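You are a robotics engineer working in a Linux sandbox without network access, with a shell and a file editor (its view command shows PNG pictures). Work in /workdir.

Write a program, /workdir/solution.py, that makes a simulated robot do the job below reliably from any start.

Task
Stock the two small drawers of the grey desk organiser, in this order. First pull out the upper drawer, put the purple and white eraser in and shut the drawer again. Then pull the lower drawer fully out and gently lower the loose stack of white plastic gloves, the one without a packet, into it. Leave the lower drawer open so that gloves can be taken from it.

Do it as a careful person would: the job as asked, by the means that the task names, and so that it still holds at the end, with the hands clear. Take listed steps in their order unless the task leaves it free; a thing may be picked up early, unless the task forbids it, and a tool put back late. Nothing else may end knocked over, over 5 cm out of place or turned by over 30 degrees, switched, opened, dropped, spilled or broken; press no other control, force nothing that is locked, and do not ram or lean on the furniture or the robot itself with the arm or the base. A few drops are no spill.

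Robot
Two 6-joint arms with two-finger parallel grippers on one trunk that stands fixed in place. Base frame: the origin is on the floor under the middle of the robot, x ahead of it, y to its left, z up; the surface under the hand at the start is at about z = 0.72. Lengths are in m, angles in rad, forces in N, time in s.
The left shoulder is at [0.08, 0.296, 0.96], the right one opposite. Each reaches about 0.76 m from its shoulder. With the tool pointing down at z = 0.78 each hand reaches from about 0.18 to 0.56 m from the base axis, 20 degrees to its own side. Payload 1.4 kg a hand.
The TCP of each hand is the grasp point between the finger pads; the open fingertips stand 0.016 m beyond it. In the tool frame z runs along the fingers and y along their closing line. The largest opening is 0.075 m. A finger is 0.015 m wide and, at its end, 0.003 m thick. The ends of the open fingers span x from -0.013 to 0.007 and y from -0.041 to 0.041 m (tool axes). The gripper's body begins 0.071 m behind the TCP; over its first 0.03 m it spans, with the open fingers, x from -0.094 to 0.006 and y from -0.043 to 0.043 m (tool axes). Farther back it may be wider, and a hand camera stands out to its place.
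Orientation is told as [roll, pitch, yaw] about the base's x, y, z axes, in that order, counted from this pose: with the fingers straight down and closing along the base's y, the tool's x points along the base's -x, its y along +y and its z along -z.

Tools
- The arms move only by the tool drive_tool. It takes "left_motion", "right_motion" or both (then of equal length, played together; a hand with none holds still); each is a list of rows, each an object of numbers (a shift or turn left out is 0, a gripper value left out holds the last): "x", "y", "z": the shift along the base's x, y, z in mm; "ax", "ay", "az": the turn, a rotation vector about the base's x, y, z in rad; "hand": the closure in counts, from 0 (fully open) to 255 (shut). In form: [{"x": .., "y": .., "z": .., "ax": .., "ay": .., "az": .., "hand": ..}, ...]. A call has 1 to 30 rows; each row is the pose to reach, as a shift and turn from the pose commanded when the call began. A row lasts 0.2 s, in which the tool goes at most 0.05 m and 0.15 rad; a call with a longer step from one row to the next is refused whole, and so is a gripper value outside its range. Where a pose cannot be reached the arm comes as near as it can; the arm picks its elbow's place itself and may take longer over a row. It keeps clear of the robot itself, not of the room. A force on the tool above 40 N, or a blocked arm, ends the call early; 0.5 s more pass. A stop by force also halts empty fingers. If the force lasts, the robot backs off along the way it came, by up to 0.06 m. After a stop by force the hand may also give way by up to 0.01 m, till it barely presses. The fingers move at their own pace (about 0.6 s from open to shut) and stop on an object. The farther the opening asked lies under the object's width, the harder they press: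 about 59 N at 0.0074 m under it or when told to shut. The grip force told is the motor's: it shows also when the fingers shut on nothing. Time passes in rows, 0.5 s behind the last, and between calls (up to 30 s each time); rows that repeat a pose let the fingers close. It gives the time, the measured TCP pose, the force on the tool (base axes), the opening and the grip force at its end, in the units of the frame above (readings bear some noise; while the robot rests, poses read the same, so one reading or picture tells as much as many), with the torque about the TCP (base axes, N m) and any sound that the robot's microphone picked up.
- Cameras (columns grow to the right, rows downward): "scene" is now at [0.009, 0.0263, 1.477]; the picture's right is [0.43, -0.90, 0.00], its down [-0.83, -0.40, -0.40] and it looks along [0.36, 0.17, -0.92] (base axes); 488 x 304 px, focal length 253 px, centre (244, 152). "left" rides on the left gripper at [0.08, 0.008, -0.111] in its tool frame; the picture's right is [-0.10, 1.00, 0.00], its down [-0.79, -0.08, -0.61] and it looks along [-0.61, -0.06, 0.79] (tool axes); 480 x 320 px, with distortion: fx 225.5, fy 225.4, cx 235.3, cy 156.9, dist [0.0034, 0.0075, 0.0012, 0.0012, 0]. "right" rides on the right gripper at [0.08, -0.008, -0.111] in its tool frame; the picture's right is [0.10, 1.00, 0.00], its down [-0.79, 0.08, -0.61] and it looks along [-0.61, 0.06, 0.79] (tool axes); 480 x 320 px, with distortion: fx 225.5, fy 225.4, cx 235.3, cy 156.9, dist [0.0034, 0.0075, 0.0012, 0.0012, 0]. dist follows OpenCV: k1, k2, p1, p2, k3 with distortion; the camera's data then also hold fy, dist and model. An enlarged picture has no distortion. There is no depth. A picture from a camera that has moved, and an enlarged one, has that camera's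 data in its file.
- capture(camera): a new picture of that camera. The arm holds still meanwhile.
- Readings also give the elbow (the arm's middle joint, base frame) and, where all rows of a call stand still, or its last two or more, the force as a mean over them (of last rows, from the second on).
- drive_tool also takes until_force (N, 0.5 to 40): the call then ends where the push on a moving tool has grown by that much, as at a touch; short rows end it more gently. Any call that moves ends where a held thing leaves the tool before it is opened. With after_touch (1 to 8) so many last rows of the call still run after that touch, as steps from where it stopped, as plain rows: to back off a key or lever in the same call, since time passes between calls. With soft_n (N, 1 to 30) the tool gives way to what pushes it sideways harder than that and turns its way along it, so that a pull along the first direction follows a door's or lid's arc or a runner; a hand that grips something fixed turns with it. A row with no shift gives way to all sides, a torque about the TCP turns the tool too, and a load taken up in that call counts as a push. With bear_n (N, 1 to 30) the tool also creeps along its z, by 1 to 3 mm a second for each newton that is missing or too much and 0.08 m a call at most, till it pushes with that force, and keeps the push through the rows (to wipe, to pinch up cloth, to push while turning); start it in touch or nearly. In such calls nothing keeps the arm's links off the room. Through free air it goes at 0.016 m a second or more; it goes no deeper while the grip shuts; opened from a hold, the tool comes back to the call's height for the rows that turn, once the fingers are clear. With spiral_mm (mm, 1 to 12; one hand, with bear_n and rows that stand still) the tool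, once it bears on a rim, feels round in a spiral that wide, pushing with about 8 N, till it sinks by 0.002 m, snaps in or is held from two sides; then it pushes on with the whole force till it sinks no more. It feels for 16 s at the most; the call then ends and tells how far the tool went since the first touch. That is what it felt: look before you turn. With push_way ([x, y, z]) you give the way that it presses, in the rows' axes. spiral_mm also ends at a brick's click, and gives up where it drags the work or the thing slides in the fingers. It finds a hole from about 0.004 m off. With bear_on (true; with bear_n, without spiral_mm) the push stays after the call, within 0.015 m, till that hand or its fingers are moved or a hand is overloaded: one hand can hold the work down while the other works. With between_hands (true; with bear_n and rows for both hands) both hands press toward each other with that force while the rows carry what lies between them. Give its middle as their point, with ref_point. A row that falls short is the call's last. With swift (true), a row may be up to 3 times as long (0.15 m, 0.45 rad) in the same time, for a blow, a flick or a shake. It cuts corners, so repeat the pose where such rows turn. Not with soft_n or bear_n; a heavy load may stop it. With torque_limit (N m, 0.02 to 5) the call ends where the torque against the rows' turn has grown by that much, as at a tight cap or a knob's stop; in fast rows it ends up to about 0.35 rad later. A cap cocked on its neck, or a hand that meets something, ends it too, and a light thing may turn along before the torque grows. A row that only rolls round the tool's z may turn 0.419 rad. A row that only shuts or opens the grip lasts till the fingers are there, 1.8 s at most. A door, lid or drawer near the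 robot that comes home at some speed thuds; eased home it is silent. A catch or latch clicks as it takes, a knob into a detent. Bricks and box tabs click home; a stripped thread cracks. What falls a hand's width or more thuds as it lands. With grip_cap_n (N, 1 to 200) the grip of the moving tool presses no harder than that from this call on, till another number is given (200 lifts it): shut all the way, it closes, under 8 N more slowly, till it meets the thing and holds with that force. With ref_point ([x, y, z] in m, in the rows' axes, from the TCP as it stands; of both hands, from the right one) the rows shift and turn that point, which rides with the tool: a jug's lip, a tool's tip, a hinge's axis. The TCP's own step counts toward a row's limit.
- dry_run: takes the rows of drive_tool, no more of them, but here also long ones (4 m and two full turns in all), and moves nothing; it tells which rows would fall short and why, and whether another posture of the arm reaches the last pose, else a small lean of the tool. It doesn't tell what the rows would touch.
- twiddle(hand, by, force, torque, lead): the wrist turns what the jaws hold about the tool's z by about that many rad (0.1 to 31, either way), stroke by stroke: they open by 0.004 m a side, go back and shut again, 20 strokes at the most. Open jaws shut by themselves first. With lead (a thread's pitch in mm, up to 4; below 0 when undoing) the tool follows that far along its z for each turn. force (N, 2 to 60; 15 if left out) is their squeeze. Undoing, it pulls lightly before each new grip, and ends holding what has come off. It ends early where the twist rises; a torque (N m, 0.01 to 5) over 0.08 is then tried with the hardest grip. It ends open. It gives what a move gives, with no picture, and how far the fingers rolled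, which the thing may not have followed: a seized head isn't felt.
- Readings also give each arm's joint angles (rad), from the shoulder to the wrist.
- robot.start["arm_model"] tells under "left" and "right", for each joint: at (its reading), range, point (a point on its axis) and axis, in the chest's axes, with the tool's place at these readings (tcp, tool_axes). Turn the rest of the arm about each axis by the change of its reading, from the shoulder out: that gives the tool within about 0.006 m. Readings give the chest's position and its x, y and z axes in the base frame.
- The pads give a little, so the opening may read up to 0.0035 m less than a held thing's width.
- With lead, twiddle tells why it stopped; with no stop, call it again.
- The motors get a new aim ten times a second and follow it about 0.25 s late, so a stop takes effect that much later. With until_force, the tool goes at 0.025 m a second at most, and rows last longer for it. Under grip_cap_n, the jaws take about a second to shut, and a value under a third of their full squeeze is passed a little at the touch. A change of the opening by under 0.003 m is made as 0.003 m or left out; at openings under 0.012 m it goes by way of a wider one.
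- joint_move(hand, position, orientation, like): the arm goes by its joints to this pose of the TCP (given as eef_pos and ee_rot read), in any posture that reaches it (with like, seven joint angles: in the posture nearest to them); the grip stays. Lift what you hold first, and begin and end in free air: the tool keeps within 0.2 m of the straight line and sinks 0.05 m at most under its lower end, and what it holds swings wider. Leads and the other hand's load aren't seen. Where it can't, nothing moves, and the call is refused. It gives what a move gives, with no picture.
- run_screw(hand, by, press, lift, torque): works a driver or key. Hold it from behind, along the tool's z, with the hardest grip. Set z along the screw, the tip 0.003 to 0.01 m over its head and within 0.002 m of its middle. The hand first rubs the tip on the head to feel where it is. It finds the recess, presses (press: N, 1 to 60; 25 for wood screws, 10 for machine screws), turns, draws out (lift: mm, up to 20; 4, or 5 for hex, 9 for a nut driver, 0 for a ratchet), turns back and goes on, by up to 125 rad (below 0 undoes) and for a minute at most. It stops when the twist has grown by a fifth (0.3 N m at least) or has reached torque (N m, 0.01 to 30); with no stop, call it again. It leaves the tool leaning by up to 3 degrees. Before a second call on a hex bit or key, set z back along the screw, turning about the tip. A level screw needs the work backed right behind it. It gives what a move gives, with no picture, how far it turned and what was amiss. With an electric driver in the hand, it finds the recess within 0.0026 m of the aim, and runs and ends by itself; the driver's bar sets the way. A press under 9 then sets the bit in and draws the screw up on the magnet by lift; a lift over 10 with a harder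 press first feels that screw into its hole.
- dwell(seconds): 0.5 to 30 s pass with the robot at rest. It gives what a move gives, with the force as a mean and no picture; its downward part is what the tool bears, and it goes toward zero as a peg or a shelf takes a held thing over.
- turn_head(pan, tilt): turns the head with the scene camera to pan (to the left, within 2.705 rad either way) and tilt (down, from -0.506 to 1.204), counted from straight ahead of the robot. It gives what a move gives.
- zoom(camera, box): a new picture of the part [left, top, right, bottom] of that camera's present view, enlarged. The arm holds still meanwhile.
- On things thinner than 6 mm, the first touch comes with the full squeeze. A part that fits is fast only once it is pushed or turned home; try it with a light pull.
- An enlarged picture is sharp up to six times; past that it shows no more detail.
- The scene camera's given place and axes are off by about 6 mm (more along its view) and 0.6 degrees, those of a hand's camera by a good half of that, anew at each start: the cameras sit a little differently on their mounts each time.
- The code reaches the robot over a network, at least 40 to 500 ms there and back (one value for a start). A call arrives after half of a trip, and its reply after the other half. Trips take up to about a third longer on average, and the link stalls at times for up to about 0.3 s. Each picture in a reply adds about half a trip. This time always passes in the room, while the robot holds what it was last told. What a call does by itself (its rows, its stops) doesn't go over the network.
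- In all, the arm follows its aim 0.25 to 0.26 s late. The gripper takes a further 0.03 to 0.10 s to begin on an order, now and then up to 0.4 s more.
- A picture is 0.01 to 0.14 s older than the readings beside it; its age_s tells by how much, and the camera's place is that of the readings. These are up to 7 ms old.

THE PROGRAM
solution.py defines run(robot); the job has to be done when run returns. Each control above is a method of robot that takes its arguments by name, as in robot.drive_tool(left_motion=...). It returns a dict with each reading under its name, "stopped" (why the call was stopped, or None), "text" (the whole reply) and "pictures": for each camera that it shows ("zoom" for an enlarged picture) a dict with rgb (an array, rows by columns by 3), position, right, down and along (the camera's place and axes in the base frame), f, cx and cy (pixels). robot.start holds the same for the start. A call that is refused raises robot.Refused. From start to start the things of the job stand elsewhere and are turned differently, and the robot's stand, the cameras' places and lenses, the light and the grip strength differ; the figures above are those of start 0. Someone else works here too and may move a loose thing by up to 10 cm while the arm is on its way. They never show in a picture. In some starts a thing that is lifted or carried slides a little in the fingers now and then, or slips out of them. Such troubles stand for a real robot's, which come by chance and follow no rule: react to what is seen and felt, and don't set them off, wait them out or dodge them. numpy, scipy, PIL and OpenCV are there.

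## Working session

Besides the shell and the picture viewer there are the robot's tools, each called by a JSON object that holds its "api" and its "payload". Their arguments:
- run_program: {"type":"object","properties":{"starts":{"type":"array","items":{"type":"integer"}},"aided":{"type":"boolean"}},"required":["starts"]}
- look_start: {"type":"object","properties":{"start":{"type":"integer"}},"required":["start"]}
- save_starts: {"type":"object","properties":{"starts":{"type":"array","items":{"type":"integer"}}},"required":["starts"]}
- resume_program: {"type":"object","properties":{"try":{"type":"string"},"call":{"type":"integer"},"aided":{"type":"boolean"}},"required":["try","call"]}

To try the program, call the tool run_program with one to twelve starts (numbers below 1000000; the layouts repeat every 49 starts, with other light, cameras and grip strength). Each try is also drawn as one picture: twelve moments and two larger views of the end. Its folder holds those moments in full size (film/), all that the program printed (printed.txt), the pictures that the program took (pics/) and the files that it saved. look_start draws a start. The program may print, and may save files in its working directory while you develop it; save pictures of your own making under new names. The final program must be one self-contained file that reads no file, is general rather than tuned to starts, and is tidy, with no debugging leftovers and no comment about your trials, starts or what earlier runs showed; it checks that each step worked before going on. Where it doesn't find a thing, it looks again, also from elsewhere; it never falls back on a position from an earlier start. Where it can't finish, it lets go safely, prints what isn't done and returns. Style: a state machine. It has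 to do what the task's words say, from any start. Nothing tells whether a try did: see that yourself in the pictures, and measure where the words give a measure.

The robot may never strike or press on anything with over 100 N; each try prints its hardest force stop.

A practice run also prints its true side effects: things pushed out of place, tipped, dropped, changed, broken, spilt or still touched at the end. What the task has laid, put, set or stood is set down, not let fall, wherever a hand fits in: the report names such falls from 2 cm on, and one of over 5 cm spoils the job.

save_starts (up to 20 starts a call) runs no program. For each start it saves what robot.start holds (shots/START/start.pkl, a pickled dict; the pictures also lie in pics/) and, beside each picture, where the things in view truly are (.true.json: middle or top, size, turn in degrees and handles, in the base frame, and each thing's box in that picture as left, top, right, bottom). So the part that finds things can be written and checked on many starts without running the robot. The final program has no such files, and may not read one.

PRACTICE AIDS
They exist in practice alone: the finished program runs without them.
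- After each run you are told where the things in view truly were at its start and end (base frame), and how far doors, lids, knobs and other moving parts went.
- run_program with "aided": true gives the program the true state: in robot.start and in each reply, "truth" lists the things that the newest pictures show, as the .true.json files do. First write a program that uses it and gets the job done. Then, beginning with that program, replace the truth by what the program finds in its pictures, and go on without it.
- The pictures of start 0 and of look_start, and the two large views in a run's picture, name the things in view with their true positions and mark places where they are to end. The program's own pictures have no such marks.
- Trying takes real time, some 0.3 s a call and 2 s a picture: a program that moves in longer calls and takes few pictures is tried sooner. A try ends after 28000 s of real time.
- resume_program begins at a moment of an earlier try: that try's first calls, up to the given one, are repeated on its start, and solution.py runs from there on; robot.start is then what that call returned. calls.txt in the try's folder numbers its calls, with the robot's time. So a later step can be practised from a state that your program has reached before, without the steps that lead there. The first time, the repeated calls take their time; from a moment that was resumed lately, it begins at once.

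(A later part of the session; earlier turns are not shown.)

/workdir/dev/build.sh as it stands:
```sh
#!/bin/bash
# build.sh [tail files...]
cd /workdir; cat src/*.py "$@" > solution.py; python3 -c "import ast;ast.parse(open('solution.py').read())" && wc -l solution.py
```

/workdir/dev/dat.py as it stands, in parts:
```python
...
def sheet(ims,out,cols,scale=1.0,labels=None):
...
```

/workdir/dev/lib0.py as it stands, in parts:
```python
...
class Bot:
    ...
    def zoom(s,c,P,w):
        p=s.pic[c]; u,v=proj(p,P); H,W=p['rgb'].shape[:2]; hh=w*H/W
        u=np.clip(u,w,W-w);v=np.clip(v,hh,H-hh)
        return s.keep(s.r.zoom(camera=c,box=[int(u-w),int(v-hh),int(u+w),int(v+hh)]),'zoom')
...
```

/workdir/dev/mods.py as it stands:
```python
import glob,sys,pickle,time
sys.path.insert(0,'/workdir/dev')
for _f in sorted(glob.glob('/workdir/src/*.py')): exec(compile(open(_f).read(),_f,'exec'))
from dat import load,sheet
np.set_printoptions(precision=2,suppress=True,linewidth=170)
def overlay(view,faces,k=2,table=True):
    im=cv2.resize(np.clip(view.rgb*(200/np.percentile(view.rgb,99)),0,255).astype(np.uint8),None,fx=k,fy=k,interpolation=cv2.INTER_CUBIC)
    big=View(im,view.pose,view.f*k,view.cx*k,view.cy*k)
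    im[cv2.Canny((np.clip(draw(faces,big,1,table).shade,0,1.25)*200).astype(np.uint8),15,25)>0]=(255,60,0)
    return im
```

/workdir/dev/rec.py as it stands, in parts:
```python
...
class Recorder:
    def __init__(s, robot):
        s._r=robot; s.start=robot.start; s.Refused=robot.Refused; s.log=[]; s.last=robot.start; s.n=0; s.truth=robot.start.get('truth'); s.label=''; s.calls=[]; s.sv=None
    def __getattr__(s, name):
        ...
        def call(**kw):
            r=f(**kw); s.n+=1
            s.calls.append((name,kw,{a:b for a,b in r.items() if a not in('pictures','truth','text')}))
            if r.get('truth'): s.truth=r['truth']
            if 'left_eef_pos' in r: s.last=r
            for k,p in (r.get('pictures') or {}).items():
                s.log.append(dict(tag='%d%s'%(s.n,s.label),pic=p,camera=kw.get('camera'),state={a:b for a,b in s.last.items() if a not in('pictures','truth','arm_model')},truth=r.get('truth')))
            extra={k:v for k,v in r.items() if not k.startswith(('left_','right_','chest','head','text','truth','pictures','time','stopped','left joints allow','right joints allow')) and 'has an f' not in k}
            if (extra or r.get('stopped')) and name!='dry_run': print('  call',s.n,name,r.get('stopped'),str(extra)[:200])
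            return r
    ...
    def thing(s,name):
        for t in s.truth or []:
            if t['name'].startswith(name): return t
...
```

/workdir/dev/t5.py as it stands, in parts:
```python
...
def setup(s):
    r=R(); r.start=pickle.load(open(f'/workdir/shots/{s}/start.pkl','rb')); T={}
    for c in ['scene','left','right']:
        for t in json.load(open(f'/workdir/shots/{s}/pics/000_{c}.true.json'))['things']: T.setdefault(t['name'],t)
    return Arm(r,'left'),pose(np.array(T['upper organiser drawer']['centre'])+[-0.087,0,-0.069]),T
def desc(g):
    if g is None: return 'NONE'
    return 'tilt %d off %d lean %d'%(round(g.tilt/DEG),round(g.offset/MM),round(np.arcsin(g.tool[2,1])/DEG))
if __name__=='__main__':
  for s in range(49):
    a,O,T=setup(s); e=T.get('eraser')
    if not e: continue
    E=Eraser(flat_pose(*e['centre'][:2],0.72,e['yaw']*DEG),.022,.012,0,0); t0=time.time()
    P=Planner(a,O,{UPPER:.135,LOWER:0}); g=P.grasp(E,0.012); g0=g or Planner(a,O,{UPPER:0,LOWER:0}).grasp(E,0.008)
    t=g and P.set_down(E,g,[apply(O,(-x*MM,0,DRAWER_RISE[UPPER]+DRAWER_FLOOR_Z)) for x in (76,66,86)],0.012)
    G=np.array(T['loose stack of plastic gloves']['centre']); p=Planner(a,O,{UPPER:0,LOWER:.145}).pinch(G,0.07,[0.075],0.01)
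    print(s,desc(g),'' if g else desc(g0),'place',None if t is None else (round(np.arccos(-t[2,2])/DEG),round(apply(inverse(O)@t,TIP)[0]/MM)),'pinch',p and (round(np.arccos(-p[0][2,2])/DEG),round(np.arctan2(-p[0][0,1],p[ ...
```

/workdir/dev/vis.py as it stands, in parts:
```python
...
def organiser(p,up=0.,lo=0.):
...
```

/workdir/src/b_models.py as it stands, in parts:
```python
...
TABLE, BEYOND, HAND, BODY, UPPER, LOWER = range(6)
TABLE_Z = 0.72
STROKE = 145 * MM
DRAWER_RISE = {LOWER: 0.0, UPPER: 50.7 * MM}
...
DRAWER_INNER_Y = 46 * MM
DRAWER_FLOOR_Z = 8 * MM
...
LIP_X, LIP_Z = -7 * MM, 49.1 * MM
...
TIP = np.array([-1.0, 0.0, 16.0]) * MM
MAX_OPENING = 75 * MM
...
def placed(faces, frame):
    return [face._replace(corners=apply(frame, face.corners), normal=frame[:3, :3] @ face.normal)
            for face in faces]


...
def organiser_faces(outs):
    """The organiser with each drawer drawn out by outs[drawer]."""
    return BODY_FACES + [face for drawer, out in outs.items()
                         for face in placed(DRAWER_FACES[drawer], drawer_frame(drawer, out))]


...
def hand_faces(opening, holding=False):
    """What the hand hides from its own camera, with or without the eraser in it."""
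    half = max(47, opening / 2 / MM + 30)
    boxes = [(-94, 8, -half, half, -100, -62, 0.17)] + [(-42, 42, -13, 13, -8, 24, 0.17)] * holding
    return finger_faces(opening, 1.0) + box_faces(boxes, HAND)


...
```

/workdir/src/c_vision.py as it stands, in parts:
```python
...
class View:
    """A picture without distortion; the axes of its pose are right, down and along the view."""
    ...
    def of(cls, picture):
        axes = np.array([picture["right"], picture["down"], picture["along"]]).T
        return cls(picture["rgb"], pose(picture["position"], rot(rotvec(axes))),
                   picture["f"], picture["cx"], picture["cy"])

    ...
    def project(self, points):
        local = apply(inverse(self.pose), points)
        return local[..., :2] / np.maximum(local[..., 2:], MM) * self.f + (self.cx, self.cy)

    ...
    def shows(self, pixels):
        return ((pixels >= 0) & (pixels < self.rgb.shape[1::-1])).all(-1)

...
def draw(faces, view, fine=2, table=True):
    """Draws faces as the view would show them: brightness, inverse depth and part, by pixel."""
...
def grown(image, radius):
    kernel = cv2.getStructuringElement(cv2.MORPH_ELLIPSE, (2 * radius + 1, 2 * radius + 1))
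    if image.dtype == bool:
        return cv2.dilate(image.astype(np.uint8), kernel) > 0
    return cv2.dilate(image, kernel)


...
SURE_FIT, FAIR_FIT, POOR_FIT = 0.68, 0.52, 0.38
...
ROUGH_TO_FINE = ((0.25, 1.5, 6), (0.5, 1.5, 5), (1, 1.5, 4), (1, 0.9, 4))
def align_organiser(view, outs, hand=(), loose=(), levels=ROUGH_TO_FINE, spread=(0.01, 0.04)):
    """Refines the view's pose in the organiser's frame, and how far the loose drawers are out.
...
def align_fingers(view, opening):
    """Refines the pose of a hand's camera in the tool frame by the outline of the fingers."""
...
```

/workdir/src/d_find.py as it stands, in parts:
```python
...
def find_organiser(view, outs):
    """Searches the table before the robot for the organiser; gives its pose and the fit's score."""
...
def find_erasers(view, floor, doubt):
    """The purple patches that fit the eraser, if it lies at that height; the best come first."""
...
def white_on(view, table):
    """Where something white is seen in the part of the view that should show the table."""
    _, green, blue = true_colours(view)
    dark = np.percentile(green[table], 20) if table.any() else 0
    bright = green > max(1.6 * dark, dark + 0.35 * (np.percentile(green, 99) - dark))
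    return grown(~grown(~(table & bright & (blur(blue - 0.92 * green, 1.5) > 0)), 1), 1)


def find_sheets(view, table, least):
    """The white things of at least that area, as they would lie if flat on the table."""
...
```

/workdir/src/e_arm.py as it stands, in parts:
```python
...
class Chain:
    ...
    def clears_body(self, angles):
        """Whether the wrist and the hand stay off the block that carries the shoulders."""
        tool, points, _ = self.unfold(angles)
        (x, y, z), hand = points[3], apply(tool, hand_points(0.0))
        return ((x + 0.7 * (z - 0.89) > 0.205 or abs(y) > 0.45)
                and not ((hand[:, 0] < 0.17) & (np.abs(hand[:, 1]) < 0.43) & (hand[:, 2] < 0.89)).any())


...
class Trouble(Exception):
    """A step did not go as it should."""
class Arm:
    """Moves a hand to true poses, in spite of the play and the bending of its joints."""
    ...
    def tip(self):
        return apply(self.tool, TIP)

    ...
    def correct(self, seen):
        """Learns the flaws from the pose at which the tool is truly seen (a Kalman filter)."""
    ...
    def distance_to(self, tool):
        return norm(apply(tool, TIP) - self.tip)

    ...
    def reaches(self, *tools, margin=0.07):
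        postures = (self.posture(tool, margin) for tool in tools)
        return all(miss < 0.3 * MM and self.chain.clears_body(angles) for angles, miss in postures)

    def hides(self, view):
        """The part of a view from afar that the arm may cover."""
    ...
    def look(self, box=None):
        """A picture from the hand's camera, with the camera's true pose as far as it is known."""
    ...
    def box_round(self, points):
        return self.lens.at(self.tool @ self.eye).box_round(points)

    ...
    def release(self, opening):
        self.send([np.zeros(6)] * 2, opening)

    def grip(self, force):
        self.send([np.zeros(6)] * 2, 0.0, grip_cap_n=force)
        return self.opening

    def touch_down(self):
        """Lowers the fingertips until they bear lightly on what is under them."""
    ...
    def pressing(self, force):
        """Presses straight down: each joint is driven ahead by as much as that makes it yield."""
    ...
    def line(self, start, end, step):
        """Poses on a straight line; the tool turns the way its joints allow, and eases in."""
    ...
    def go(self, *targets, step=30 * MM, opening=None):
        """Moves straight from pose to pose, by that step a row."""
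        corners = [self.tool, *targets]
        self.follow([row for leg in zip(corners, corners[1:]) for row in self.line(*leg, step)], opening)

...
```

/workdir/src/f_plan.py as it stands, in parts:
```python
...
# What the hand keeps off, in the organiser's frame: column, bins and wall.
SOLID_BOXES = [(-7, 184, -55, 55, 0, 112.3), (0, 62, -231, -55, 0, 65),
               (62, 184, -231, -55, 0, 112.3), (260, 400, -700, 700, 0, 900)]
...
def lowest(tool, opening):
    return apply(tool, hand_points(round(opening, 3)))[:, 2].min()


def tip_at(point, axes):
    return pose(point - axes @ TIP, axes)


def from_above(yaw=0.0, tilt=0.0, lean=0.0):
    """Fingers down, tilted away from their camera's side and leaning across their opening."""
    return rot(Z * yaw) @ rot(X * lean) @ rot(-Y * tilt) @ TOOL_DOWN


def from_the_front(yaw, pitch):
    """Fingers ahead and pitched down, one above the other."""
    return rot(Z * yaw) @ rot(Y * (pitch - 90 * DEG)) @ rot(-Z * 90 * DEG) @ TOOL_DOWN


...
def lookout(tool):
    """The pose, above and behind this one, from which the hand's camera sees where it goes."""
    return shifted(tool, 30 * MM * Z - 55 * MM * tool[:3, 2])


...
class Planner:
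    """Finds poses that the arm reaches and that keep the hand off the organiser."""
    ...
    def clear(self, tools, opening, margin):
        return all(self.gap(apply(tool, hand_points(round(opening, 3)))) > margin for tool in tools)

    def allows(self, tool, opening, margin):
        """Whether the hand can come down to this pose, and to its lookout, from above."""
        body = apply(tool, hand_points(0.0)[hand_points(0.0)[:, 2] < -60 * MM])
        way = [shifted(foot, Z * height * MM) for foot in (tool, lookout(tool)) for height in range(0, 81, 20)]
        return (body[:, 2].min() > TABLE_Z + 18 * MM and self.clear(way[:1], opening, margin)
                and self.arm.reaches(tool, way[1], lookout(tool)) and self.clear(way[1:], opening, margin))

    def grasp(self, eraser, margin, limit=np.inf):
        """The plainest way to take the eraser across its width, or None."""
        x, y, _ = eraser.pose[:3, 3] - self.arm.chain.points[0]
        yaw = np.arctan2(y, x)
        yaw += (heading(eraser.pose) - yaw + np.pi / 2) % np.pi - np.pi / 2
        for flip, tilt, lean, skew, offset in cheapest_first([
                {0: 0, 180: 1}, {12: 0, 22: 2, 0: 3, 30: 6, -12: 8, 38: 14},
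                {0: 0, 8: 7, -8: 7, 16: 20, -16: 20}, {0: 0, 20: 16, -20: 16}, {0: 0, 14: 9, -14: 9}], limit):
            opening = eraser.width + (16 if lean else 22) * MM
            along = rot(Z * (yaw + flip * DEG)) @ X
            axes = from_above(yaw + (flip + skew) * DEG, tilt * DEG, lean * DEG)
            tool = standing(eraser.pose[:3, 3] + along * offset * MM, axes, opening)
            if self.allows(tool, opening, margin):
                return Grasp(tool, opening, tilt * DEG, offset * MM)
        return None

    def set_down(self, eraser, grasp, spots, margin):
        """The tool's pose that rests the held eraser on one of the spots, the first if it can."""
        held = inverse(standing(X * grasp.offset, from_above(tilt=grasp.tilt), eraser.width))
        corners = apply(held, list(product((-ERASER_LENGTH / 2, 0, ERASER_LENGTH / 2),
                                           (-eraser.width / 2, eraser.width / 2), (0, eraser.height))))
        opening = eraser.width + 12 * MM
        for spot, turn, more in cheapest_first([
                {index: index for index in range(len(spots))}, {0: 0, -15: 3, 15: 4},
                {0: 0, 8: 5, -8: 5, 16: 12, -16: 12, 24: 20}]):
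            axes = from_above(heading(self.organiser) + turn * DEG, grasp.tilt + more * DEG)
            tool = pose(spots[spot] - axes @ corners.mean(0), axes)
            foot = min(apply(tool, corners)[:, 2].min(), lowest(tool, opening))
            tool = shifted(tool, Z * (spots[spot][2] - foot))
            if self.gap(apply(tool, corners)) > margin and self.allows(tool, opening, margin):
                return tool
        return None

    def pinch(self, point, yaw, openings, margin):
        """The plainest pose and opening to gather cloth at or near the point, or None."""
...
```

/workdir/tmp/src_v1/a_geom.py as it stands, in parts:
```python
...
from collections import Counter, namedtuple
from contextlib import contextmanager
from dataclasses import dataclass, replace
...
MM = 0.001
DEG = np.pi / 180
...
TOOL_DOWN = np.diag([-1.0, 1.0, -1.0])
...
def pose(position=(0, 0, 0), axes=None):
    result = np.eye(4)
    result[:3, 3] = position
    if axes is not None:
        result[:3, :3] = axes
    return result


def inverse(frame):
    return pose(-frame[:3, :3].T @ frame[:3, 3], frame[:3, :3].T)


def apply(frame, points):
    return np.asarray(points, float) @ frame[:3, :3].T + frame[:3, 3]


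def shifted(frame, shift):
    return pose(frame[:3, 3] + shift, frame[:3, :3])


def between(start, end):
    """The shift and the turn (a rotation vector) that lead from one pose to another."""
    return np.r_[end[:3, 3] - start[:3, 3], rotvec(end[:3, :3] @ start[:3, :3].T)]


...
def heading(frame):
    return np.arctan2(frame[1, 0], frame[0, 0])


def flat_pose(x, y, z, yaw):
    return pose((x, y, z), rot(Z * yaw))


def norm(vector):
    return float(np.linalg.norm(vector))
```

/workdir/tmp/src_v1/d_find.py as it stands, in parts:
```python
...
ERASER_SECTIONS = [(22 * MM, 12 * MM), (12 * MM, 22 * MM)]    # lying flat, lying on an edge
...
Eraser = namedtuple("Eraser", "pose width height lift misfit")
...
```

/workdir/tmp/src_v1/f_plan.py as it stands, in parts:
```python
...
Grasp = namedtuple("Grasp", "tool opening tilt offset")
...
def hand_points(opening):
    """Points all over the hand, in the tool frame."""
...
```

```bash
cd /workdir && sed -i 's/(hand\[:, 0\] < 0.17)/(hand[:, 0] < 0.18)/' src/e_arm.py && cat > src/g_job.py <<'E'
# ---------------------------------------------------------------------------------------------
# The job
# ---------------------------------------------------------------------------------------------

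UPPER_OUT = 135 * MM            # how far the upper drawer is drawn for the eraser
SHUT_WITHIN = 2 * MM
OPEN_WITHIN = 6 * MM
TRAVEL_Z = TABLE_Z + 150 * MM   # fingertips clear of the organiser
GLOVES_CARRY_Z = TABLE_Z + 200 * MM
LIP_OPENING = 15 * MM
LIP_GRIP, ERASER_GRIP, GLOVES_GRIP, GLOVES_PRESS = 20, 25, 30, 14      # N
MOST_VISITS = 10

# Parts of the hand camera's picture: round the fingertips, and round a drawer's front.
FINGERS_BOX, FRONT_BOX = (120, 60, 360, 220), (75, 0, 405, 220)

RIGHT_REST = pose((0.27, -0.29, 1.03), TOOL_DOWN)
LEFT_REST = pose((0.2, 0.55, 1.02), from_above(55 * DEG))
# Where the left hand waits and how the head is turned for a look over the table.
LOOKOUTS = [(LEFT_REST, 0.35, 1.0), (pose((0.3, 0.12, 1.0), from_above(20 * DEG, 10 * DEG)), 0.8, 1.1)]
# The parts of the table that the head's camera enlarges: x, y and half their size.
TABLE_PARTS = [(0.52, 0.2, 0.27), (0.35, 0.45, 0.2), (0.6, 0.45, 0.2), (0.42, -0.05, 0.25)]
# Where the hand's camera searches, in the organiser's frame: x, y and the way it faces.
SEARCH_PLACES = [(-0.22, 0.2, -40), (-0.1, 0.2, 0), (-0.22, 0.3, 30), (-0.27, -0.05, -40)]


class State(Enum):
    """Each state is carried out by the method of Job that bears its name."""
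    PREPARE = "making room"
    SURVEY = "looking over the table"
    CHOOSE = "choosing the next step"
    OPEN_UPPER = "pulling out the upper drawer"
    FETCH_ERASER = "picking up the eraser"
    MOVE_ERASER = "moving the eraser clear of the organiser"
    STOW_ERASER = "putting the eraser in"
    SHUT_UPPER = "shutting the upper drawer"
    OPEN_LOWER = "pulling out the lower drawer"
    FETCH_GLOVES = "picking up the gloves"
    STOW_GLOVES = "lowering the gloves in"
    CHECK_GLOVES = "checking the gloves"
    RECOVER = "backing off"
    DONE = "done"


def square(centre, half):
    return np.asarray(centre) + np.array(list(product((-half, half), (-half, half), (0,))))


class Job:
    def __init__(self, robot):
        self.robot = robot
        self.arm, self.other_arm = Arm(robot, "left"), Arm(robot, "right")
        self.visits = Counter()
        self.organiser = None
        self.outs = {UPPER: 0.0, LOWER: 0.0}
        self.unsure = set()         # drawers that may have moved since they were measured
        self.eye_measured = False
        self.eraser = self.gloves = self.grasp = None
        self.sheets = []
        self.eraser_in = self.gloves_in = False

    def run(self):
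        state = State.PREPARE
        while state is not State.DONE:
            self.visits[state] += 1
            if self.visits[state] > MOST_VISITS * (5 if state is State.CHOOSE else 1):
                self.give_up()
                return
            try:
                state = getattr(self, state.name.lower())()
            except (Trouble, self.robot.Refused) as trouble:
                print(f"Trouble while {state.value}: {trouble}.")
                state = State.RECOVER
        print("Done: the eraser is in the shut upper drawer and the gloves are in the open lower one.")

    # --- Seeing ------------------------------------------------------------------------------

    def at(self, x, y, z):
        return apply(self.organiser, (x, y, z))

    def floor_of(self, drawer):
        return DRAWER_RISE[drawer] + DRAWER_FLOOR_Z

    def planner(self, outs=None):
        return Planner(self.arm, self.organiser, outs or self.outs)

    def hand_in_view(self):
        return placed(hand_faces(self.arm.opening, self.grasp is not None), inverse(self.arm.eye))

    def sight(self, view, loose=()):
        """Learns from a picture of the organiser where the hand is and how far drawers are out."""
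        local = view.at(inverse(self.organiser) @ view.pose)
        fit = locate_organiser(local, self.outs, self.hand_in_view(), loose, self.arm.doubt)
        tool = self.organiser @ fit.camera @ inverse(self.arm.eye)
        if fit.score < POOR_FIT or self.arm.distance_to(tool) > (12 if fit.score > FAIR_FIT else 4) * self.arm.doubt:
            raise Trouble("the organiser isn't seen as expected")
        self.arm.correct(tool)
        self.outs = dict(fit.outs)
        return view.at(tool @ self.arm.eye)

    def table_in(self, view, by_hand):
        """The part of a view that shows the table, or what lies on it."""
        local = view.at(inverse(self.organiser) @ view.pose)
        faces = organiser_faces(self.outs) + (placed(self.hand_in_view(), local.pose) if by_hand else [])
        hidden = grown(draw(faces, local, 1).part != TABLE, 3)
        if not by_hand:
            hidden |= self.arm.hides(view) | self.other_arm.hides(view)
        return ~hidden

    def in_upper_drawer(self, eraser):
        x, y, z = apply(inverse(self.organiser), eraser.pose[:3, 3])
        return -self.outs[UPPER] < x < 20 * MM and abs(y) < DRAWER_INNER_Y and z > DRAWER_RISE[UPPER]

    def erasers_in(self, view, doubt=4 * MM):
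        """What looks like the eraser, in the upper drawer or on the table."""
        found = [eraser for eraser in find_erasers(view, TABLE_Z + self.floor_of(UPPER), doubt)
                 if self.in_upper_drawer(eraser)] + find_erasers(view, TABLE_Z, doubt)
        return sorted((eraser for eraser in found if eraser.misfit < 4), key=lambda eraser: eraser.misfit)

    def gloves_in_view(self, view, by_hand):
        """The unprinted white thing on the table that is most like the gloves."""
        sheets = find_sheets(view, self.table_in(view, by_hand), 25e-4)
        if not by_hand:
            self.sheets += sheets
        plain = [sheet for sheet in sheets if sheet.printed < 0.01 and sheet.cut < 0.6
                 and np.ptp(sheet.points, axis=0).max() < 0.35]
        return max(plain, key=lambda sheet: sheet.area * (1 - sheet.cut), default=None)

    def look_from_head(self, pan, tilt):
        """Finds the organiser and then, beside it, the thing that is to go in next."""
        self.robot.turn_head(pan=pan, tilt=tilt)
        whole = View.of(self.robot.capture(camera="scene")["pictures"]["scene"])
        correction = np.eye(4)

        def enlarge(x, y, half):
            box = whole.box_round(square((x, y, TABLE_Z), half))
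            view = View.of(self.robot.zoom(camera="scene", box=box)["pictures"]["zoom"])
            return view.at(correction @ view.pose)

        for part in TABLE_PARTS:
            view = enlarge(*part)
            if part is TABLE_PARTS[0]:
                found, score = find_organiser(view, self.outs)
                if self.organiser is None:
                    if score < POOR_FIT:
                        return
                    self.organiser = found
                if score > POOR_FIT:
                    correction = self.organiser @ inverse(found)
                    view = view.at(correction @ view.pose)
            self.gloves = self.gloves or self.gloves_in_view(view, by_hand=False)
            for eraser in [] if self.eraser_in else self.erasers_in(view)[:3]:
                self.eraser = self.eraser or next(iter(self.erasers_in(enlarge(*eraser.pose[:2, 3], 0.07))), None)
            if self.next_thing():
                return

    def look_from_hand(self, x, y, yaw):
        self.hover(self.at(x, y, 0.2), (5, 15, 25), MAX_OPENING, yaw * DEG)
        view = self.arm.look()
        if self.eraser_in:
            self.gloves = self.gloves_in_view(view, by_hand=True)
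        else:
            self.eraser = next(iter(self.erasers_in(view)), None)

    def next_thing(self):
        return self.gloves if self.eraser_in else self.eraser

    def view_drawers(self, loose=()):
        """Looks at the whole of both drawers from above and before them."""
        self.hover(self.at(-0.19, 0, 0.17), (20, 30, 10), MAX_OPENING)
        corners = list(product((-0.2, 0.05), (-0.13, 0.1), (0, 0.11)))
        view = self.arm.look(self.arm.box_round(apply(self.organiser, corners)))
        local = view.at(inverse(self.organiser) @ view.pose)
        for drawer in self.unsure:
            self.outs = max((align_organiser(local, {**self.outs, drawer: out}, self.hand_in_view(), [drawer],
                                             ROUGH_TO_FINE[:2]) for out in np.linspace(0, STROKE, 11)),
                            key=lambda fit: fit.score).outs
        view = self.sight(view, list(self.unsure.union(loose)))
        self.unsure.clear()
        return view

    def measure_eye(self):
        """Finds how the hand's camera truly sits, from the open fingers against the light."""
        for x, tilt in ((-0.15, 35), (-0.12, 45)):
            self.hover(self.at(x, 0, 0.215), [tilt], MAX_OPENING)
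            fit = align_fingers(self.arm.look(FINGERS_BOX).at(self.arm.mount), self.arm.opening)
            if fit.score > 0.75:
                self.arm.eye = fit.camera
                self.sight(self.arm.look((60, 0, 420, 240)))
                self.eye_measured = True
                return
        raise Trouble("the fingers aren't seen clearly")

    # --- Moving ------------------------------------------------------------------------------

    def travel(self, target, opening=None, step=30 * MM):
        """Goes to the target straight if that is clear, else over the organiser."""
        start = self.arm.tool
        if self.organiser is not None and not self.way_is_clear(start, target):
            above = [shifted(tool, Z * max(0, TRAVEL_Z - apply(tool, TIP)[2])) for tool in (start, target)]
            if opening is not None and self.arm.distance_to(above[0]) > 5 * MM:
                self.arm.go(above[0], step=step)
            self.arm.go(*above, target, opening=opening, step=step)
        else:
            self.arm.go(target, opening=opening, step=step)

    def way_is_clear(self, start, target):
        way = self.arm.line(start, target, 15 * MM)
        return (min(lowest(tool, MAX_OPENING) for tool in way) > TABLE_Z + 35 * MM
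                and self.planner().clear(way, MAX_OPENING, 22 * MM))

    def hover(self, point, tilts, opening=None, yaw=0.0):
        """Brings the fingertips to the point, from above, at the first of the tilts in reach."""
        tools = [tip_at(point, from_above(heading(self.organiser) + yaw, tilt * DEG)) for tilt in tilts]
        self.travel(next(filter(self.arm.reaches, tools), tools[0]), opening)

    def advance(self, point, step=3 * MM):
        """Takes the fingertips to the point without turning the hand."""
        self.arm.shift(point - self.arm.tip, step)

    def face_drawer(self, drawer, height, opening, goal):
        """Brings the fingertips close before a drawer's front, at that height on it."""
        def spot(out, gap):
            return self.at(-out - gap, 0, DRAWER_RISE[drawer] + height)

        choices = [from_the_front(heading(self.organiser), pitch * DEG) for pitch in (26, 30, 34, 38, 42)]
        ends = [spot(min(self.outs[drawer], goal), 0), spot(self.outs[drawer], 50 * MM), spot(goal, 40 * MM)]
        axes = next((axes for axes in choices
                     if self.arm.reaches(*(tip_at(end, axes) for end in ends), margin=0.04)), choices[-1])
        loose = [drawer] if self.outs[drawer] > SHUT_WITHIN else []
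        self.travel(tip_at(spot(self.outs[drawer], 50 * MM), axes), opening)
        self.sight(self.arm.look(FRONT_BOX), loose)
        self.arm.go(tip_at(spot(self.outs[drawer], 27 * MM), axes), step=6 * MM)
        self.sight(self.arm.look(FRONT_BOX), loose)
        self.advance(spot(self.outs[drawer], 14 * MM))

    def slide(self, drawer, travel):
        """Moves the drawer that is held or touched that far outward, and measures where it got."""
        self.unsure.add(drawer)
        before = self.arm.tip
        self.arm.shift(self.organiser[:3, 0] * -travel, 8 * MM)
        self.outs[drawer] = min(STROKE, self.outs[drawer] + (before - self.arm.tip) @ self.organiser[:3, 0])
        self.sight(self.arm.look(FRONT_BOX), [drawer])
        self.unsure.remove(drawer)

    def leave_drawer(self, drawer):
        self.unsure.add(drawer)
        self.arm.shift(self.organiser[:3, :3] @ (-28 * MM, 0, 6 * MM), 8 * MM)
        self.sight(self.arm.look(FRONT_BOX), [drawer])
        self.unsure.remove(drawer)

    def pull(self, drawer, goal):
        """Pinches the lip of a drawer and draws it out."""
        height = LIP_Z + 1.5 * MM
        self.face_drawer(drawer, height, LIP_OPENING, goal)
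        reach = LIP_OPENING / 2 * -self.arm.tool[2, 2]
        self.advance(self.at(-self.outs[drawer] - reach - 0.5 * MM, 0, DRAWER_RISE[drawer] + height))
        if not 2 * MM < self.arm.grip(LIP_GRIP) < 8 * MM:
            raise Trouble("the fingers missed the lip")
        self.sight(self.arm.look(FRONT_BOX))
        for _ in range(3):
            if self.outs[drawer] < goal - 3.5 * MM:
                self.slide(drawer, min(75 * MM, goal - self.outs[drawer]) + 5 * MM)
            if self.arm.opening < 1.5 * MM:
                self.unsure.add(drawer)
                raise Trouble("the lip slipped from the fingers")
        self.arm.release(LIP_OPENING)
        self.leave_drawer(drawer)

    def plan_set_down(self, spots, outs):
        """The tool's pose that sets the eraser down on the first of the spots that will do."""
        planner = self.planner(outs)
        for margin in (14 * MM, 7 * MM):
            tool = planner.set_down(self.eraser, self.grasp, spots, margin)
            if tool is not None:
                return tool
        raise Trouble("there is no room to set the eraser down")

    def let_go(self, opening):
        self.arm.release(opening)
        self.grasp = None

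    # --- States ------------------------------------------------------------------------------

    def prepare(self):
        self.other_arm.go(RIGHT_REST)
        return State.SURVEY

    def survey(self):
        """Looks for the next thing from the head and, where that fails, from the hand."""
        self.eraser, self.gloves, self.sheets = None, None, []
        for rest, pan, tilt in LOOKOUTS:
            if not self.next_thing():
                self.travel(rest)
                self.look_from_head(pan, tilt)
        if self.organiser is None:
            raise Trouble("the organiser isn't found")
        if not self.eye_measured:
            self.measure_eye()
        for place in SEARCH_PLACES:
            if not self.next_thing():
                self.look_from_hand(*place)
        return State.CHOOSE

    def upper_is_open(self):
        return self.outs[UPPER] > UPPER_OUT - 12 * MM

    def choose(self):
        upper_is_shut = self.outs[UPPER] < SHUT_WITHIN
        if not self.eraser_in:
            if self.eraser is None:
                return State.SURVEY if upper_is_shut else State.SHUT_UPPER
            if self.in_upper_drawer(self.eraser) or self.easy_grasp():
                return State.FETCH_ERASER if self.upper_is_open() else State.OPEN_UPPER
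            return State.FETCH_ERASER if upper_is_shut else State.SHUT_UPPER
        if not upper_is_shut:
            return State.SHUT_UPPER
        if self.outs[LOWER] < STROKE - OPEN_WITHIN:
            return State.OPEN_LOWER
        if not self.gloves_in:
            return State.SURVEY if self.gloves is None else State.FETCH_GLOVES
        self.travel(LEFT_REST)
        return State.DONE

    def easy_grasp(self):
        """A grasp of the eraser with room to spare beside the open upper drawer, or None."""
        return self.planner({**self.outs, UPPER: UPPER_OUT}).grasp(self.eraser, 14 * MM, limit=16)

    def open_upper(self):
        self.pull(UPPER, UPPER_OUT)
        return State.CHOOSE

    def fetch_eraser(self):
        planner = self.planner()
        grasp = (planner.grasp(self.eraser, 14 * MM, limit=16) or planner.grasp(self.eraser, 9 * MM)
                 or planner.grasp(self.eraser, 4 * MM))
        if grasp is None:
            raise Trouble("the eraser lies out of reach")
        tool = grasp.tool
        self.travel(lookout(tool), grasp.opening)
        for half, height in ((0.14, 28 * MM), (0.07, 7 * MM)):
            expected = self.eraser.pose
            seen = self.erasers_in(self.arm.look(self.arm.box_round(square(expected[:3, 3], half))))
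            if not seen:
                raise Trouble("the eraser is no longer where it was")
            self.eraser = seen[0]
            shift = self.eraser.pose[:3, 3] - expected[:3, 3]
            turn = (heading(self.eraser.pose) - heading(expected) + np.pi / 2) % np.pi - np.pi / 2
            if norm(shift) > 16 * MM or abs(turn) > 12 * DEG:
                self.arm.go(lookout(tool))
                return State.CHOOSE
            tool = flat_pose(*self.eraser.pose[:3, 3], turn) @ pose(-expected[:3, 3]) @ tool
            self.arm.go(shifted(tool, height * Z), step=height / 2)
        self.arm.touch_down()
        width = self.arm.grip(ERASER_GRIP)
        sections = [section for section in ERASER_SECTIONS if abs(section[0] - width) < 3.5 * MM]
        if not sections:
            raise Trouble("the fingers missed the eraser")
        self.eraser = self.eraser._replace(width=sections[0][0], height=sections[0][1])
        self.grasp = grasp
        self.arm.shift(30 * MM * Z, 10 * MM)
        return self.carry_on()

    def carry_on(self):
        if self.eraser_in:
            return State.STOW_GLOVES
        return State.STOW_ERASER if self.upper_is_open() else State.MOVE_ERASER

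    def move_eraser(self):
        spots = [self.at(x, y, 0) for y in (0.17, 0.22, 0.12) for x in (-0.2, -0.14, -0.26)]
        spots = [spot for spot in spots
                 if all(np.linalg.norm(sheet.points - spot, axis=1).min() > 70 * MM for sheet in self.sheets)]
        tool = self.plan_set_down(spots, {**self.outs, UPPER: UPPER_OUT})
        self.travel(shifted(tool, 40 * MM * Z), step=20 * MM)
        self.arm.go(shifted(tool, 10 * MM * Z), step=10 * MM)
        self.arm.touch_down()
        self.let_go(self.eraser.width + 12 * MM)
        self.arm.shift(60 * MM * Z, 15 * MM)
        return State.SURVEY

    def stow_eraser(self):
        spots = [self.at(share * -self.outs[UPPER], 0, self.floor_of(UPPER)) for share in (0.54, 0.47, 0.61)]
        tool = self.plan_set_down(spots, self.outs)
        self.travel(shifted(tool, 75 * MM * Z), step=20 * MM)
        self.sight(self.arm.look())
        self.arm.go(shifted(tool, 25 * MM * Z), step=10 * MM)
        self.advance(apply(tool, TIP) + 2 * MM * Z, 4 * MM)
        self.let_go(self.eraser.width + 12 * MM)
        self.arm.shift(75 * MM * Z, 15 * MM)
        seen = self.erasers_in(self.arm.look())
        if not (seen and self.in_upper_drawer(seen[0])):
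            raise Trouble("the eraser isn't seen in the drawer")
        self.eraser_in = True
        return State.CHOOSE

    def shut_upper(self):
        """Pushes the drawer home with the shut fingers, the last of the way slowly."""
        height = LIP_Z - 18 * MM
        self.face_drawer(UPPER, height, 0.0, 0.0)
        self.advance(self.at(-self.outs[UPPER] - 2 * MM, 0, DRAWER_RISE[UPPER] + height))
        if self.outs[UPPER] > 30 * MM:
            self.slide(UPPER, 20 * MM - self.outs[UPPER])
        self.unsure.add(UPPER)
        self.advance(self.at(1.5 * MM, 0, DRAWER_RISE[UPPER] + height), 2 * MM)
        self.outs[UPPER] = 0.0
        self.leave_drawer(UPPER)
        return State.CHOOSE if self.eraser_in else State.SURVEY

    def open_lower(self):
        self.pull(LOWER, STROKE)
        self.view_drawers([LOWER])
        return State.CHOOSE

    def fetch_gloves(self):
        """Presses the open fingers on the stack, so that they gather all its layers."""
        for _ in range(3):
            self.hover(self.gloves.centre + (-70 * MM, 0, 130 * MM), (20, 28, 10, 36), MAX_OPENING)
            self.gloves = self.gloves_in_view(self.arm.look(), by_hand=True)
            if self.gloves is None:
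                raise Trouble("the gloves are no longer where they were")
            if self.gloves.cut < 0.1:
                break
        plan = self.planner().pinch(self.gloves.centre, self.gloves.yaw, (MAX_OPENING, 55 * MM), 8 * MM)
        if plan is None:
            raise Trouble("the gloves lie out of reach")
        tool, opening = plan
        self.arm.go(lookout(tool), shifted(tool, 18 * MM * Z), step=15 * MM, opening=opening)
        view = self.arm.look()
        table = self.table_in(view, by_hand=True)
        pixels = view.project(self.gloves.points)
        columns, rows = pixels[view.shows(pixels)].astype(int).T
        if white_on(view, table)[rows, columns].sum() < 0.7 * table[rows, columns].sum():
            raise Trouble("the gloves are no longer where they were")
        self.arm.touch_down()
        with self.arm.pressing(GLOVES_PRESS):
            width = self.arm.grip(GLOVES_GRIP)
        if width < 2 * MM:
            raise Trouble("the fingers missed the gloves")
        self.grasp = Grasp(tool, opening, np.arccos(-tool[2, 2]), 0.0)
        return State.STOW_GLOVES

    def stow_gloves(self):
        self.arm.shift((GLOVES_CARRY_Z - self.arm.tip[2]) * Z, 15 * MM)
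        if self.arm.opening < 1.5 * MM:
            raise Trouble("the gloves slipped from the fingers")
        spot = self.at(-0.45 * self.outs[LOWER], 0, self.floor_of(LOWER) + 15 * MM)
        ways = [[tip_at(point, from_above(heading(self.organiser), tilt * DEG))
                 for point in (np.r_[spot[:2], GLOVES_CARRY_Z], spot)] for tilt in (22, 28, 34)]
        above, inside = next((way for way in ways if self.arm.reaches(*way)), ways[-1])
        self.arm.go(above, step=15 * MM)
        self.arm.go(inside, step=7 * MM)
        self.let_go(30 * MM)
        self.arm.shift(100 * MM * Z, 10 * MM)
        return State.CHECK_GLOVES

    def check_gloves(self):
        self.view_drawers([LOWER])
        self.gloves_in = True
        return State.CHOOSE

    def recover(self):
        """Goes on with a thing that is still held; else frees the fingers and looks round anew."""
        self.arm.note(self.robot.dwell(seconds=0.5))
        if self.grasp and self.arm.opening > (1.5 * MM if self.eraser_in else 7 * MM):
            return self.carry_on()
        self.grasp = None
        self.back_off()
        if self.eye_measured and self.unsure:
            self.view_drawers()
        return State.SURVEY

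    def back_off(self):
        level = -self.arm.tool[2, 2] < np.cos(46 * DEG)
        self.arm.release(max(self.arm.opening, LIP_OPENING if level else 34 * MM))
        if self.arm.tip[2] < TRAVEL_Z - 20 * MM:
            with suppress(Trouble):
                self.arm.shift(-25 * MM * self.arm.tool[:3, 2] if level else 40 * MM * Z, 10 * MM)

    def give_up(self):
        print("Not done.")


def run(robot):
    Job(robot).run()
E
sed -i 's/from contextlib import contextmanager/from contextlib import contextmanager, suppress/' src/a_geom.py
cat > dev/main.py <<'E'
import os,time as _time
def main(robot):
    global locate_organiser
    job=Job(robot); F=open('trace.txt','w')
    def note(*a): print(*a,file=F,flush=True)
    robot.note=note
    def tipO(): return (apply(inverse(job.organiser),job.arm.tip)/MM) if job.organiser is not None else None
    for st in State:
        n=st.name.lower()
        if hasattr(job,n):
            def wrap(f=getattr(job,n),n=n):
                def g():
                    robot.label=' '+n
                    if n!='choose': note('==',n,'call',robot.n,'t',robot.last['time'])
                    try: return f()
                    except Exception as e: note('!!',repr(e)); raise
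                return g
            setattr(job,n,wrap())
    lo=locate_organiser
    def fit(view,outs,hand,loose,doubt):
        t0=_time.process_time(); f=lo(view,outs,hand,loose,doubt); t=job.organiser@f.camera@inverse(job.arm.eye); d=between(job.arm.tool,t)
        robot.log[-1].update(fit=f._replace(outs=dict(f.outs))._asdict(),eye=job.arm.eye,guess=view.pose,outs0=dict(outs),loose=loose,opening=job.arm.opening,holding=job.grasp is not None,doubt=doubt)
        u,l=robot.thing('upper org'),robot.thing('lower org')
        note(robot.n,'fit %.2f'%f.score,'corr',np.round((apply(t,TIP)-job.arm.tip)/MM),'%.1f°'%(norm(d[3:])/DEG),'tip',apply(f.camera@inverse(job.arm.eye),TIP)/MM,'outs',np.array([f.outs[UPPER],f.outs[LOWER]])/MM,*([u.get('now'),l.get('now')] if u and l else []),'%.1fs'%(_time.process_time()-t0))
        return f
    locate_organiser=fit
    ei=job.erasers_in
    def er(view,*a):
        r=ei(view,*a); robot.log[-1].update(view=view.pose,erasers=[x._asdict() for x in r],O=job.organiser,outs=dict(job.outs))
        note(robot.n,'erasers',[(list(np.round(apply(inverse(job.organiser),x.pose[:3,3])/MM).astype(int).tolist()),round(heading(x.pose)/DEG),round(x.width/MM),'mis %.1f'%(x.misfit)) for x in r]); return r
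    job.erasers_in=er
    gi=job.gloves_in_view
    def gl(view,by_hand):
        r=gi(view,by_hand); robot.log[-1].update(view=view.pose,O=job.organiser,outs=dict(job.outs),eye=job.arm.eye,opening=job.arm.opening)
        note(robot.n,'gloves',r and (np.round(apply(inverse(job.organiser),r.centre)/MM).tolist(),round(r.yaw/DEG),'a %d cut %.2f'%(r.area*1e4,r.cut))); return r
    job.gloves_in_view=gl
    for n in ('grip','touch_down','release'):
        def wrap(f=getattr(job.arm,n),n=n):
            def g(*a):
                t=tipO(); r=f(*a); note(robot.n,n,t,'->',tipO(),'w %.1f'%(job.arm.opening/MM),'tilt %d'%(np.arccos(-job.arm.tool[2,2])/DEG)); return r
            return g
        setattr(job.arm,n,wrap())
    if 'tweak' in globals(): tweak(job,robot,note)
    job.run()
E
python3 - <<'E'
s=open('/workdir/dev/rec.py').read()
s=s.replace("print('  call',s.n,name,r.get('stopped'),str(extra)[:200])","s.note('  call',s.n,name,r.get('stopped'),str(extra)[:200])").replace("s.sv=None","s.note=print").replace("'left joints allow',","'taken','stops so far','left joints allow',")
open('/workdir/dev/rec.py','w').write(s)
s=open('/workdir/dev/t5.py').read()
s=s[:s.index("if __name__")]+'''if __name__=='__main__':
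  for s in range(49):
    a,O,T=setup(s); e=T.get('eraser')
    if not e: continue
    E=Eraser(flat_pose(*e['centre'][:2],0.72,e['yaw']*DEG),.0215,.012,0); t0=time.time()
    P=Planner(a,O,{UPPER:.135,LOWER:0}); g=P.grasp(E,0.014,16); P0=Planner(a,O,{UPPER:0,LOWER:0}); g0=g or P0.grasp(E,0.009) or P0.grasp(E,.004)
    t=g and P.set_down(E,g,[apply(O,(-x*MM,0,DRAWER_RISE[UPPER]+DRAWER_FLOOR_Z)) for x in (73,63,82)],0.014)
    G=np.array(T['loose stack of plastic gloves']['centre']); p=Planner(a,O,{UPPER:0,LOWER:.145}).pinch(G,0.07,[0.075],0.01)
    if not g or t is None or not p or abs(np.arccos(-t[2,2])-g.tilt)>.01: print(s,desc(g),'' if g else desc(g0),'place',None if t is None else (round(np.arccos(-t[2,2])/DEG),round(apply(inverse(O)@t,TIP)[0]/MM)),'pinch',p and round(np.arccos(-p[0][2,2])/DEG),'%.1fs'%(time.time()-t0))
'''
open('/workdir/dev/t5.py','w').write(s)
E
python3 dev/t5.py; dev/build.sh dev/rec.py dev/main.py
```

```text
0 tilt 30 off 0 lean 0  place (22, -73) pinch 22 0.2s
1 tilt 12 off 0 lean 0  place (28, -72) pinch 22 0.1s
2 tilt 12 off 0 lean 0  place (28, -72) pinch 22 0.1s
3 tilt 12 off 0 lean 0  place (28, -72) pinch 22 0.2s
4 tilt 12 off 0 lean 0  place (28, -72) pinch 22 0.1s
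5 tilt 12 off 0 lean 0  place (28, -72) pinch 22 0.2s
6 tilt 12 off 0 lean 0  place (28, -72) pinch 22 0.1s
7 tilt 22 off 0 lean 0  place (14, -74) pinch 22 0.1s
8 tilt 0 off 0 lean -8  place (8, -81) pinch 22 0.2s
9 NONE tilt 38 off 0 lean 16 place None pinch 22 1.8s
10 tilt 0 off 0 lean 0  place (8, -81) pinch 22 0.1s
11 tilt 22 off 0 lean 0  place (14, -74) pinch 22 0.1s
12 tilt 12 off 0 lean 0  place (28, -72) pinch 22 0.1s
13 tilt 12 off 0 lean 0  place (28, -72) pinch 22 0.2s
14 tilt 12 off 0 lean 0  place (28, -72) pinch 22 0.1s
15 tilt 12 off 0 lean 0  place (28, -72) pinch 28 0.2s
16 NONE tilt 12 off 0 lean 0 place None pinch 28 0.2s
17 tilt -12 off 0 lean 0  place (4, -81) pinch 22 0.2s
18 tilt 30 off 0 lean 0  place (22, -73) pinch 22 0.2s
19 tilt 12 off 0 lean 0  place (28, -72) pinch 22 0.2s
20 tilt 12 off 0 lean 0  place (28, -72) pinch 22 0.1s
22 tilt 12 off 0 lean 0  place (28, -72) pinch 22 0.1s
23 tilt 12 off 0 lean 0  place (28, -72) pinch 22 0.1s
24 tilt 12 off 0 lean 0  place (28, -72) pinch 22 0.2s
25 tilt 12 off 0 lean 0  place (28, -72) pinch 22 0.1s
26 NONE tilt 38 off -14 lean 0 place None pinch 22 0.5s
27 tilt 0 off 0 lean 0  place (8, -81) pinch 22 0.1s
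28 NONE tilt 12 off 0 lean 0 place None pinch 28 0.2s
29 tilt -12 off 0 lean 0  place (4, -81) pinch 22 0.2s
30 tilt 12 off 0 lean 0  place (28, -72) pinch 22 0.2s
31 tilt 12 off 0 lean 0  place (28, -72) pinch 22 0.1s
32 tilt 12 off 0 lean 0  place (28, -72) pinch 22 0.2s
33 tilt 12 off 0 lean 0  place (28, -72) pinch 22 0.1s
34 tilt 12 off 0 lean 0  place (28, -72) pinch 22 0.2s
35 tilt 22 off 0 lean 0  place (14, -74) pinch 22 0.1s
36 tilt 22 off 0 lean 0  place (14, -83) pinch 22 0.1s
37 tilt 12 off 0 lean 0  place (28, -72) pinch 22 0.1s
38 tilt 22 off 0 lean 0  place (14, -74) pinch 22 0.1s
39 tilt 12 off 0 lean 0  place (28, -72) pinch 22 0.1s
40 tilt 12 off 0 lean 0  place (28, -72) pinch 28 0.2s
41 tilt 12 off 0 lean 8  place (28, -72) pinch 22 0.2s
42 tilt 12 off 0 lean 0  place (28, -72) pinch 22 0.1s
43 tilt 12 off 0 lean 0  place (28, -72) pinch 22 0.1s
44 tilt 0 off 0 lean 0  place (8, -81) pinch 22 0.1s
45 tilt -12 off 0 lean 0  place (12, -80) pinch 22 0.2s
46 tilt 12 off 0 lean 0  place (28, -72) pinch 22 0.2s
47 tilt 12 off 0 lean 0  place (28, -72) pinch 22 0.1s
48 tilt 12 off 0 lean 0  place (28, -72) pinch 22 0.1s
1557 solution.py
```

```bash
cd /workdir && cat > dev/ed.py <<'E'
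def sub(path,old,new):
    path='/workdir/'+path; s=open(path).read(); assert s.count(old)==1,(path,old[:60],s.count(old)); open(path,'w').write(s.replace(old,new))
def cut(path,a,b,new):
    path='/workdir/'+path; s=open(path).read(); i=s.index(a); j=s.index(b,i) if b else len(s); open(path,'w').write(s[:i]+new+s[j:])
E
python3 - <<'E'
import sys; sys.path.insert(0,'/workdir/dev')
from ed import *
sub('src/f_plan.py','SOLID_BOXES = [(-7, 184','SOLID_BOXES = [(0, 184')
cut('src/f_plan.py','    def allows(','    def grasp(','''    def allows(self, tools, opening, margin):
        """Whether the hand can come down to each of these poses from above."""
        body = apply(tools[0], hand_points(0.0)[hand_points(0.0)[:, 2] < -60 * MM])
        way = [shifted(tool, Z * height * MM) for height in range(0, 81, 20) for tool in tools]
        return (body[:, 2].min() > TABLE_Z + 18 * MM and self.clear(way[:1], opening, margin)
                and self.arm.reaches(*tools, shifted(tools[0], 50 * MM * Z)) and self.clear(way[1:], opening, margin))

''')
sub('src/f_plan.py','''            if self.allows(tool, opening, margin):
                return Grasp''','''            if self.allows([tool, lookout(tool)], opening, margin):
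                return Grasp''')
sub('src/f_plan.py','> margin and self.allows(tool, opening','> margin and self.allows([tool], opening')
sub('src/f_plan.py','''            if self.allows(tool, opening, margin):
                return tool, opening''','''            if self.allows([tool, lookout(tool)], opening, margin):
                return tool, opening''')
sub('src/f_plan.py','{12: 0, 22: 2, 0: 3, 30: 6, -12: 8, 38: 14}','{22: 0, 12: 2, 30: 4, 0: 6, 38: 12, -12: 14}')
sub('src/f_plan.py','{0: 0, 8: 7, -8: 7, 16: 20, -16: 20}','{0: 0, 8: 5, -8: 5, 16: 20, -16: 20}')
sub('src/g_job.py','for margin in (14 * MM, 7 * MM):','for margin in (11 * MM, 6 * MM):')
sub('src/g_job.py','(0.54, 0.47, 0.61)','(0.55, 0.61, 0.48)')
sub('dev/t5.py','for x in (73,63,82)],0.014)','for x in (74,82,65)],0.011)')
E
python3 dev/t5.py; dev/build.sh dev/rec.py dev/main.py
```

```text
0 tilt 30 off 0 lean 0  place (22, -74) pinch 22 0.1s
8 tilt 0 off 0 lean -8  place (8, -73) pinch 22 0.2s
9 NONE tilt 30 off -14 lean 16 place None pinch 22 1.7s
10 tilt 30 off 0 lean 0  place (22, -74) pinch 22 0.1s
16 NONE tilt 22 off 0 lean 0 place None pinch 28 0.2s
17 tilt -12 off 0 lean 0  place (4, -73) pinch 22 0.4s
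18 tilt 30 off 0 lean 0  place (22, -74) pinch 22 0.1s
26 NONE tilt 38 off 0 lean 0 place None pinch 22 0.3s
27 tilt 0 off 0 lean 0  place (8, -73) pinch 22 0.1s
28 NONE tilt 22 off 0 lean 0 place None pinch 28 0.2s
29 tilt 0 off 0 lean -8  place (8, -73) pinch 22 0.3s
44 tilt 30 off 0 lean 0  place (22, -74) pinch 22 0.1s
45 tilt -12 off 0 lean 0  place (12, -80) pinch 22 0.3s
1557 solution.py
```

```bash
cd /workdir && sed -i 's/limit=16/limit=12/g' src/g_job.py && sed -i 's/MOST_VISITS = 10/MOST_VISITS = 4/' src/g_job.py && dev/build.sh dev/rec.py dev/main.py
```

```text
1557 solution.py
```

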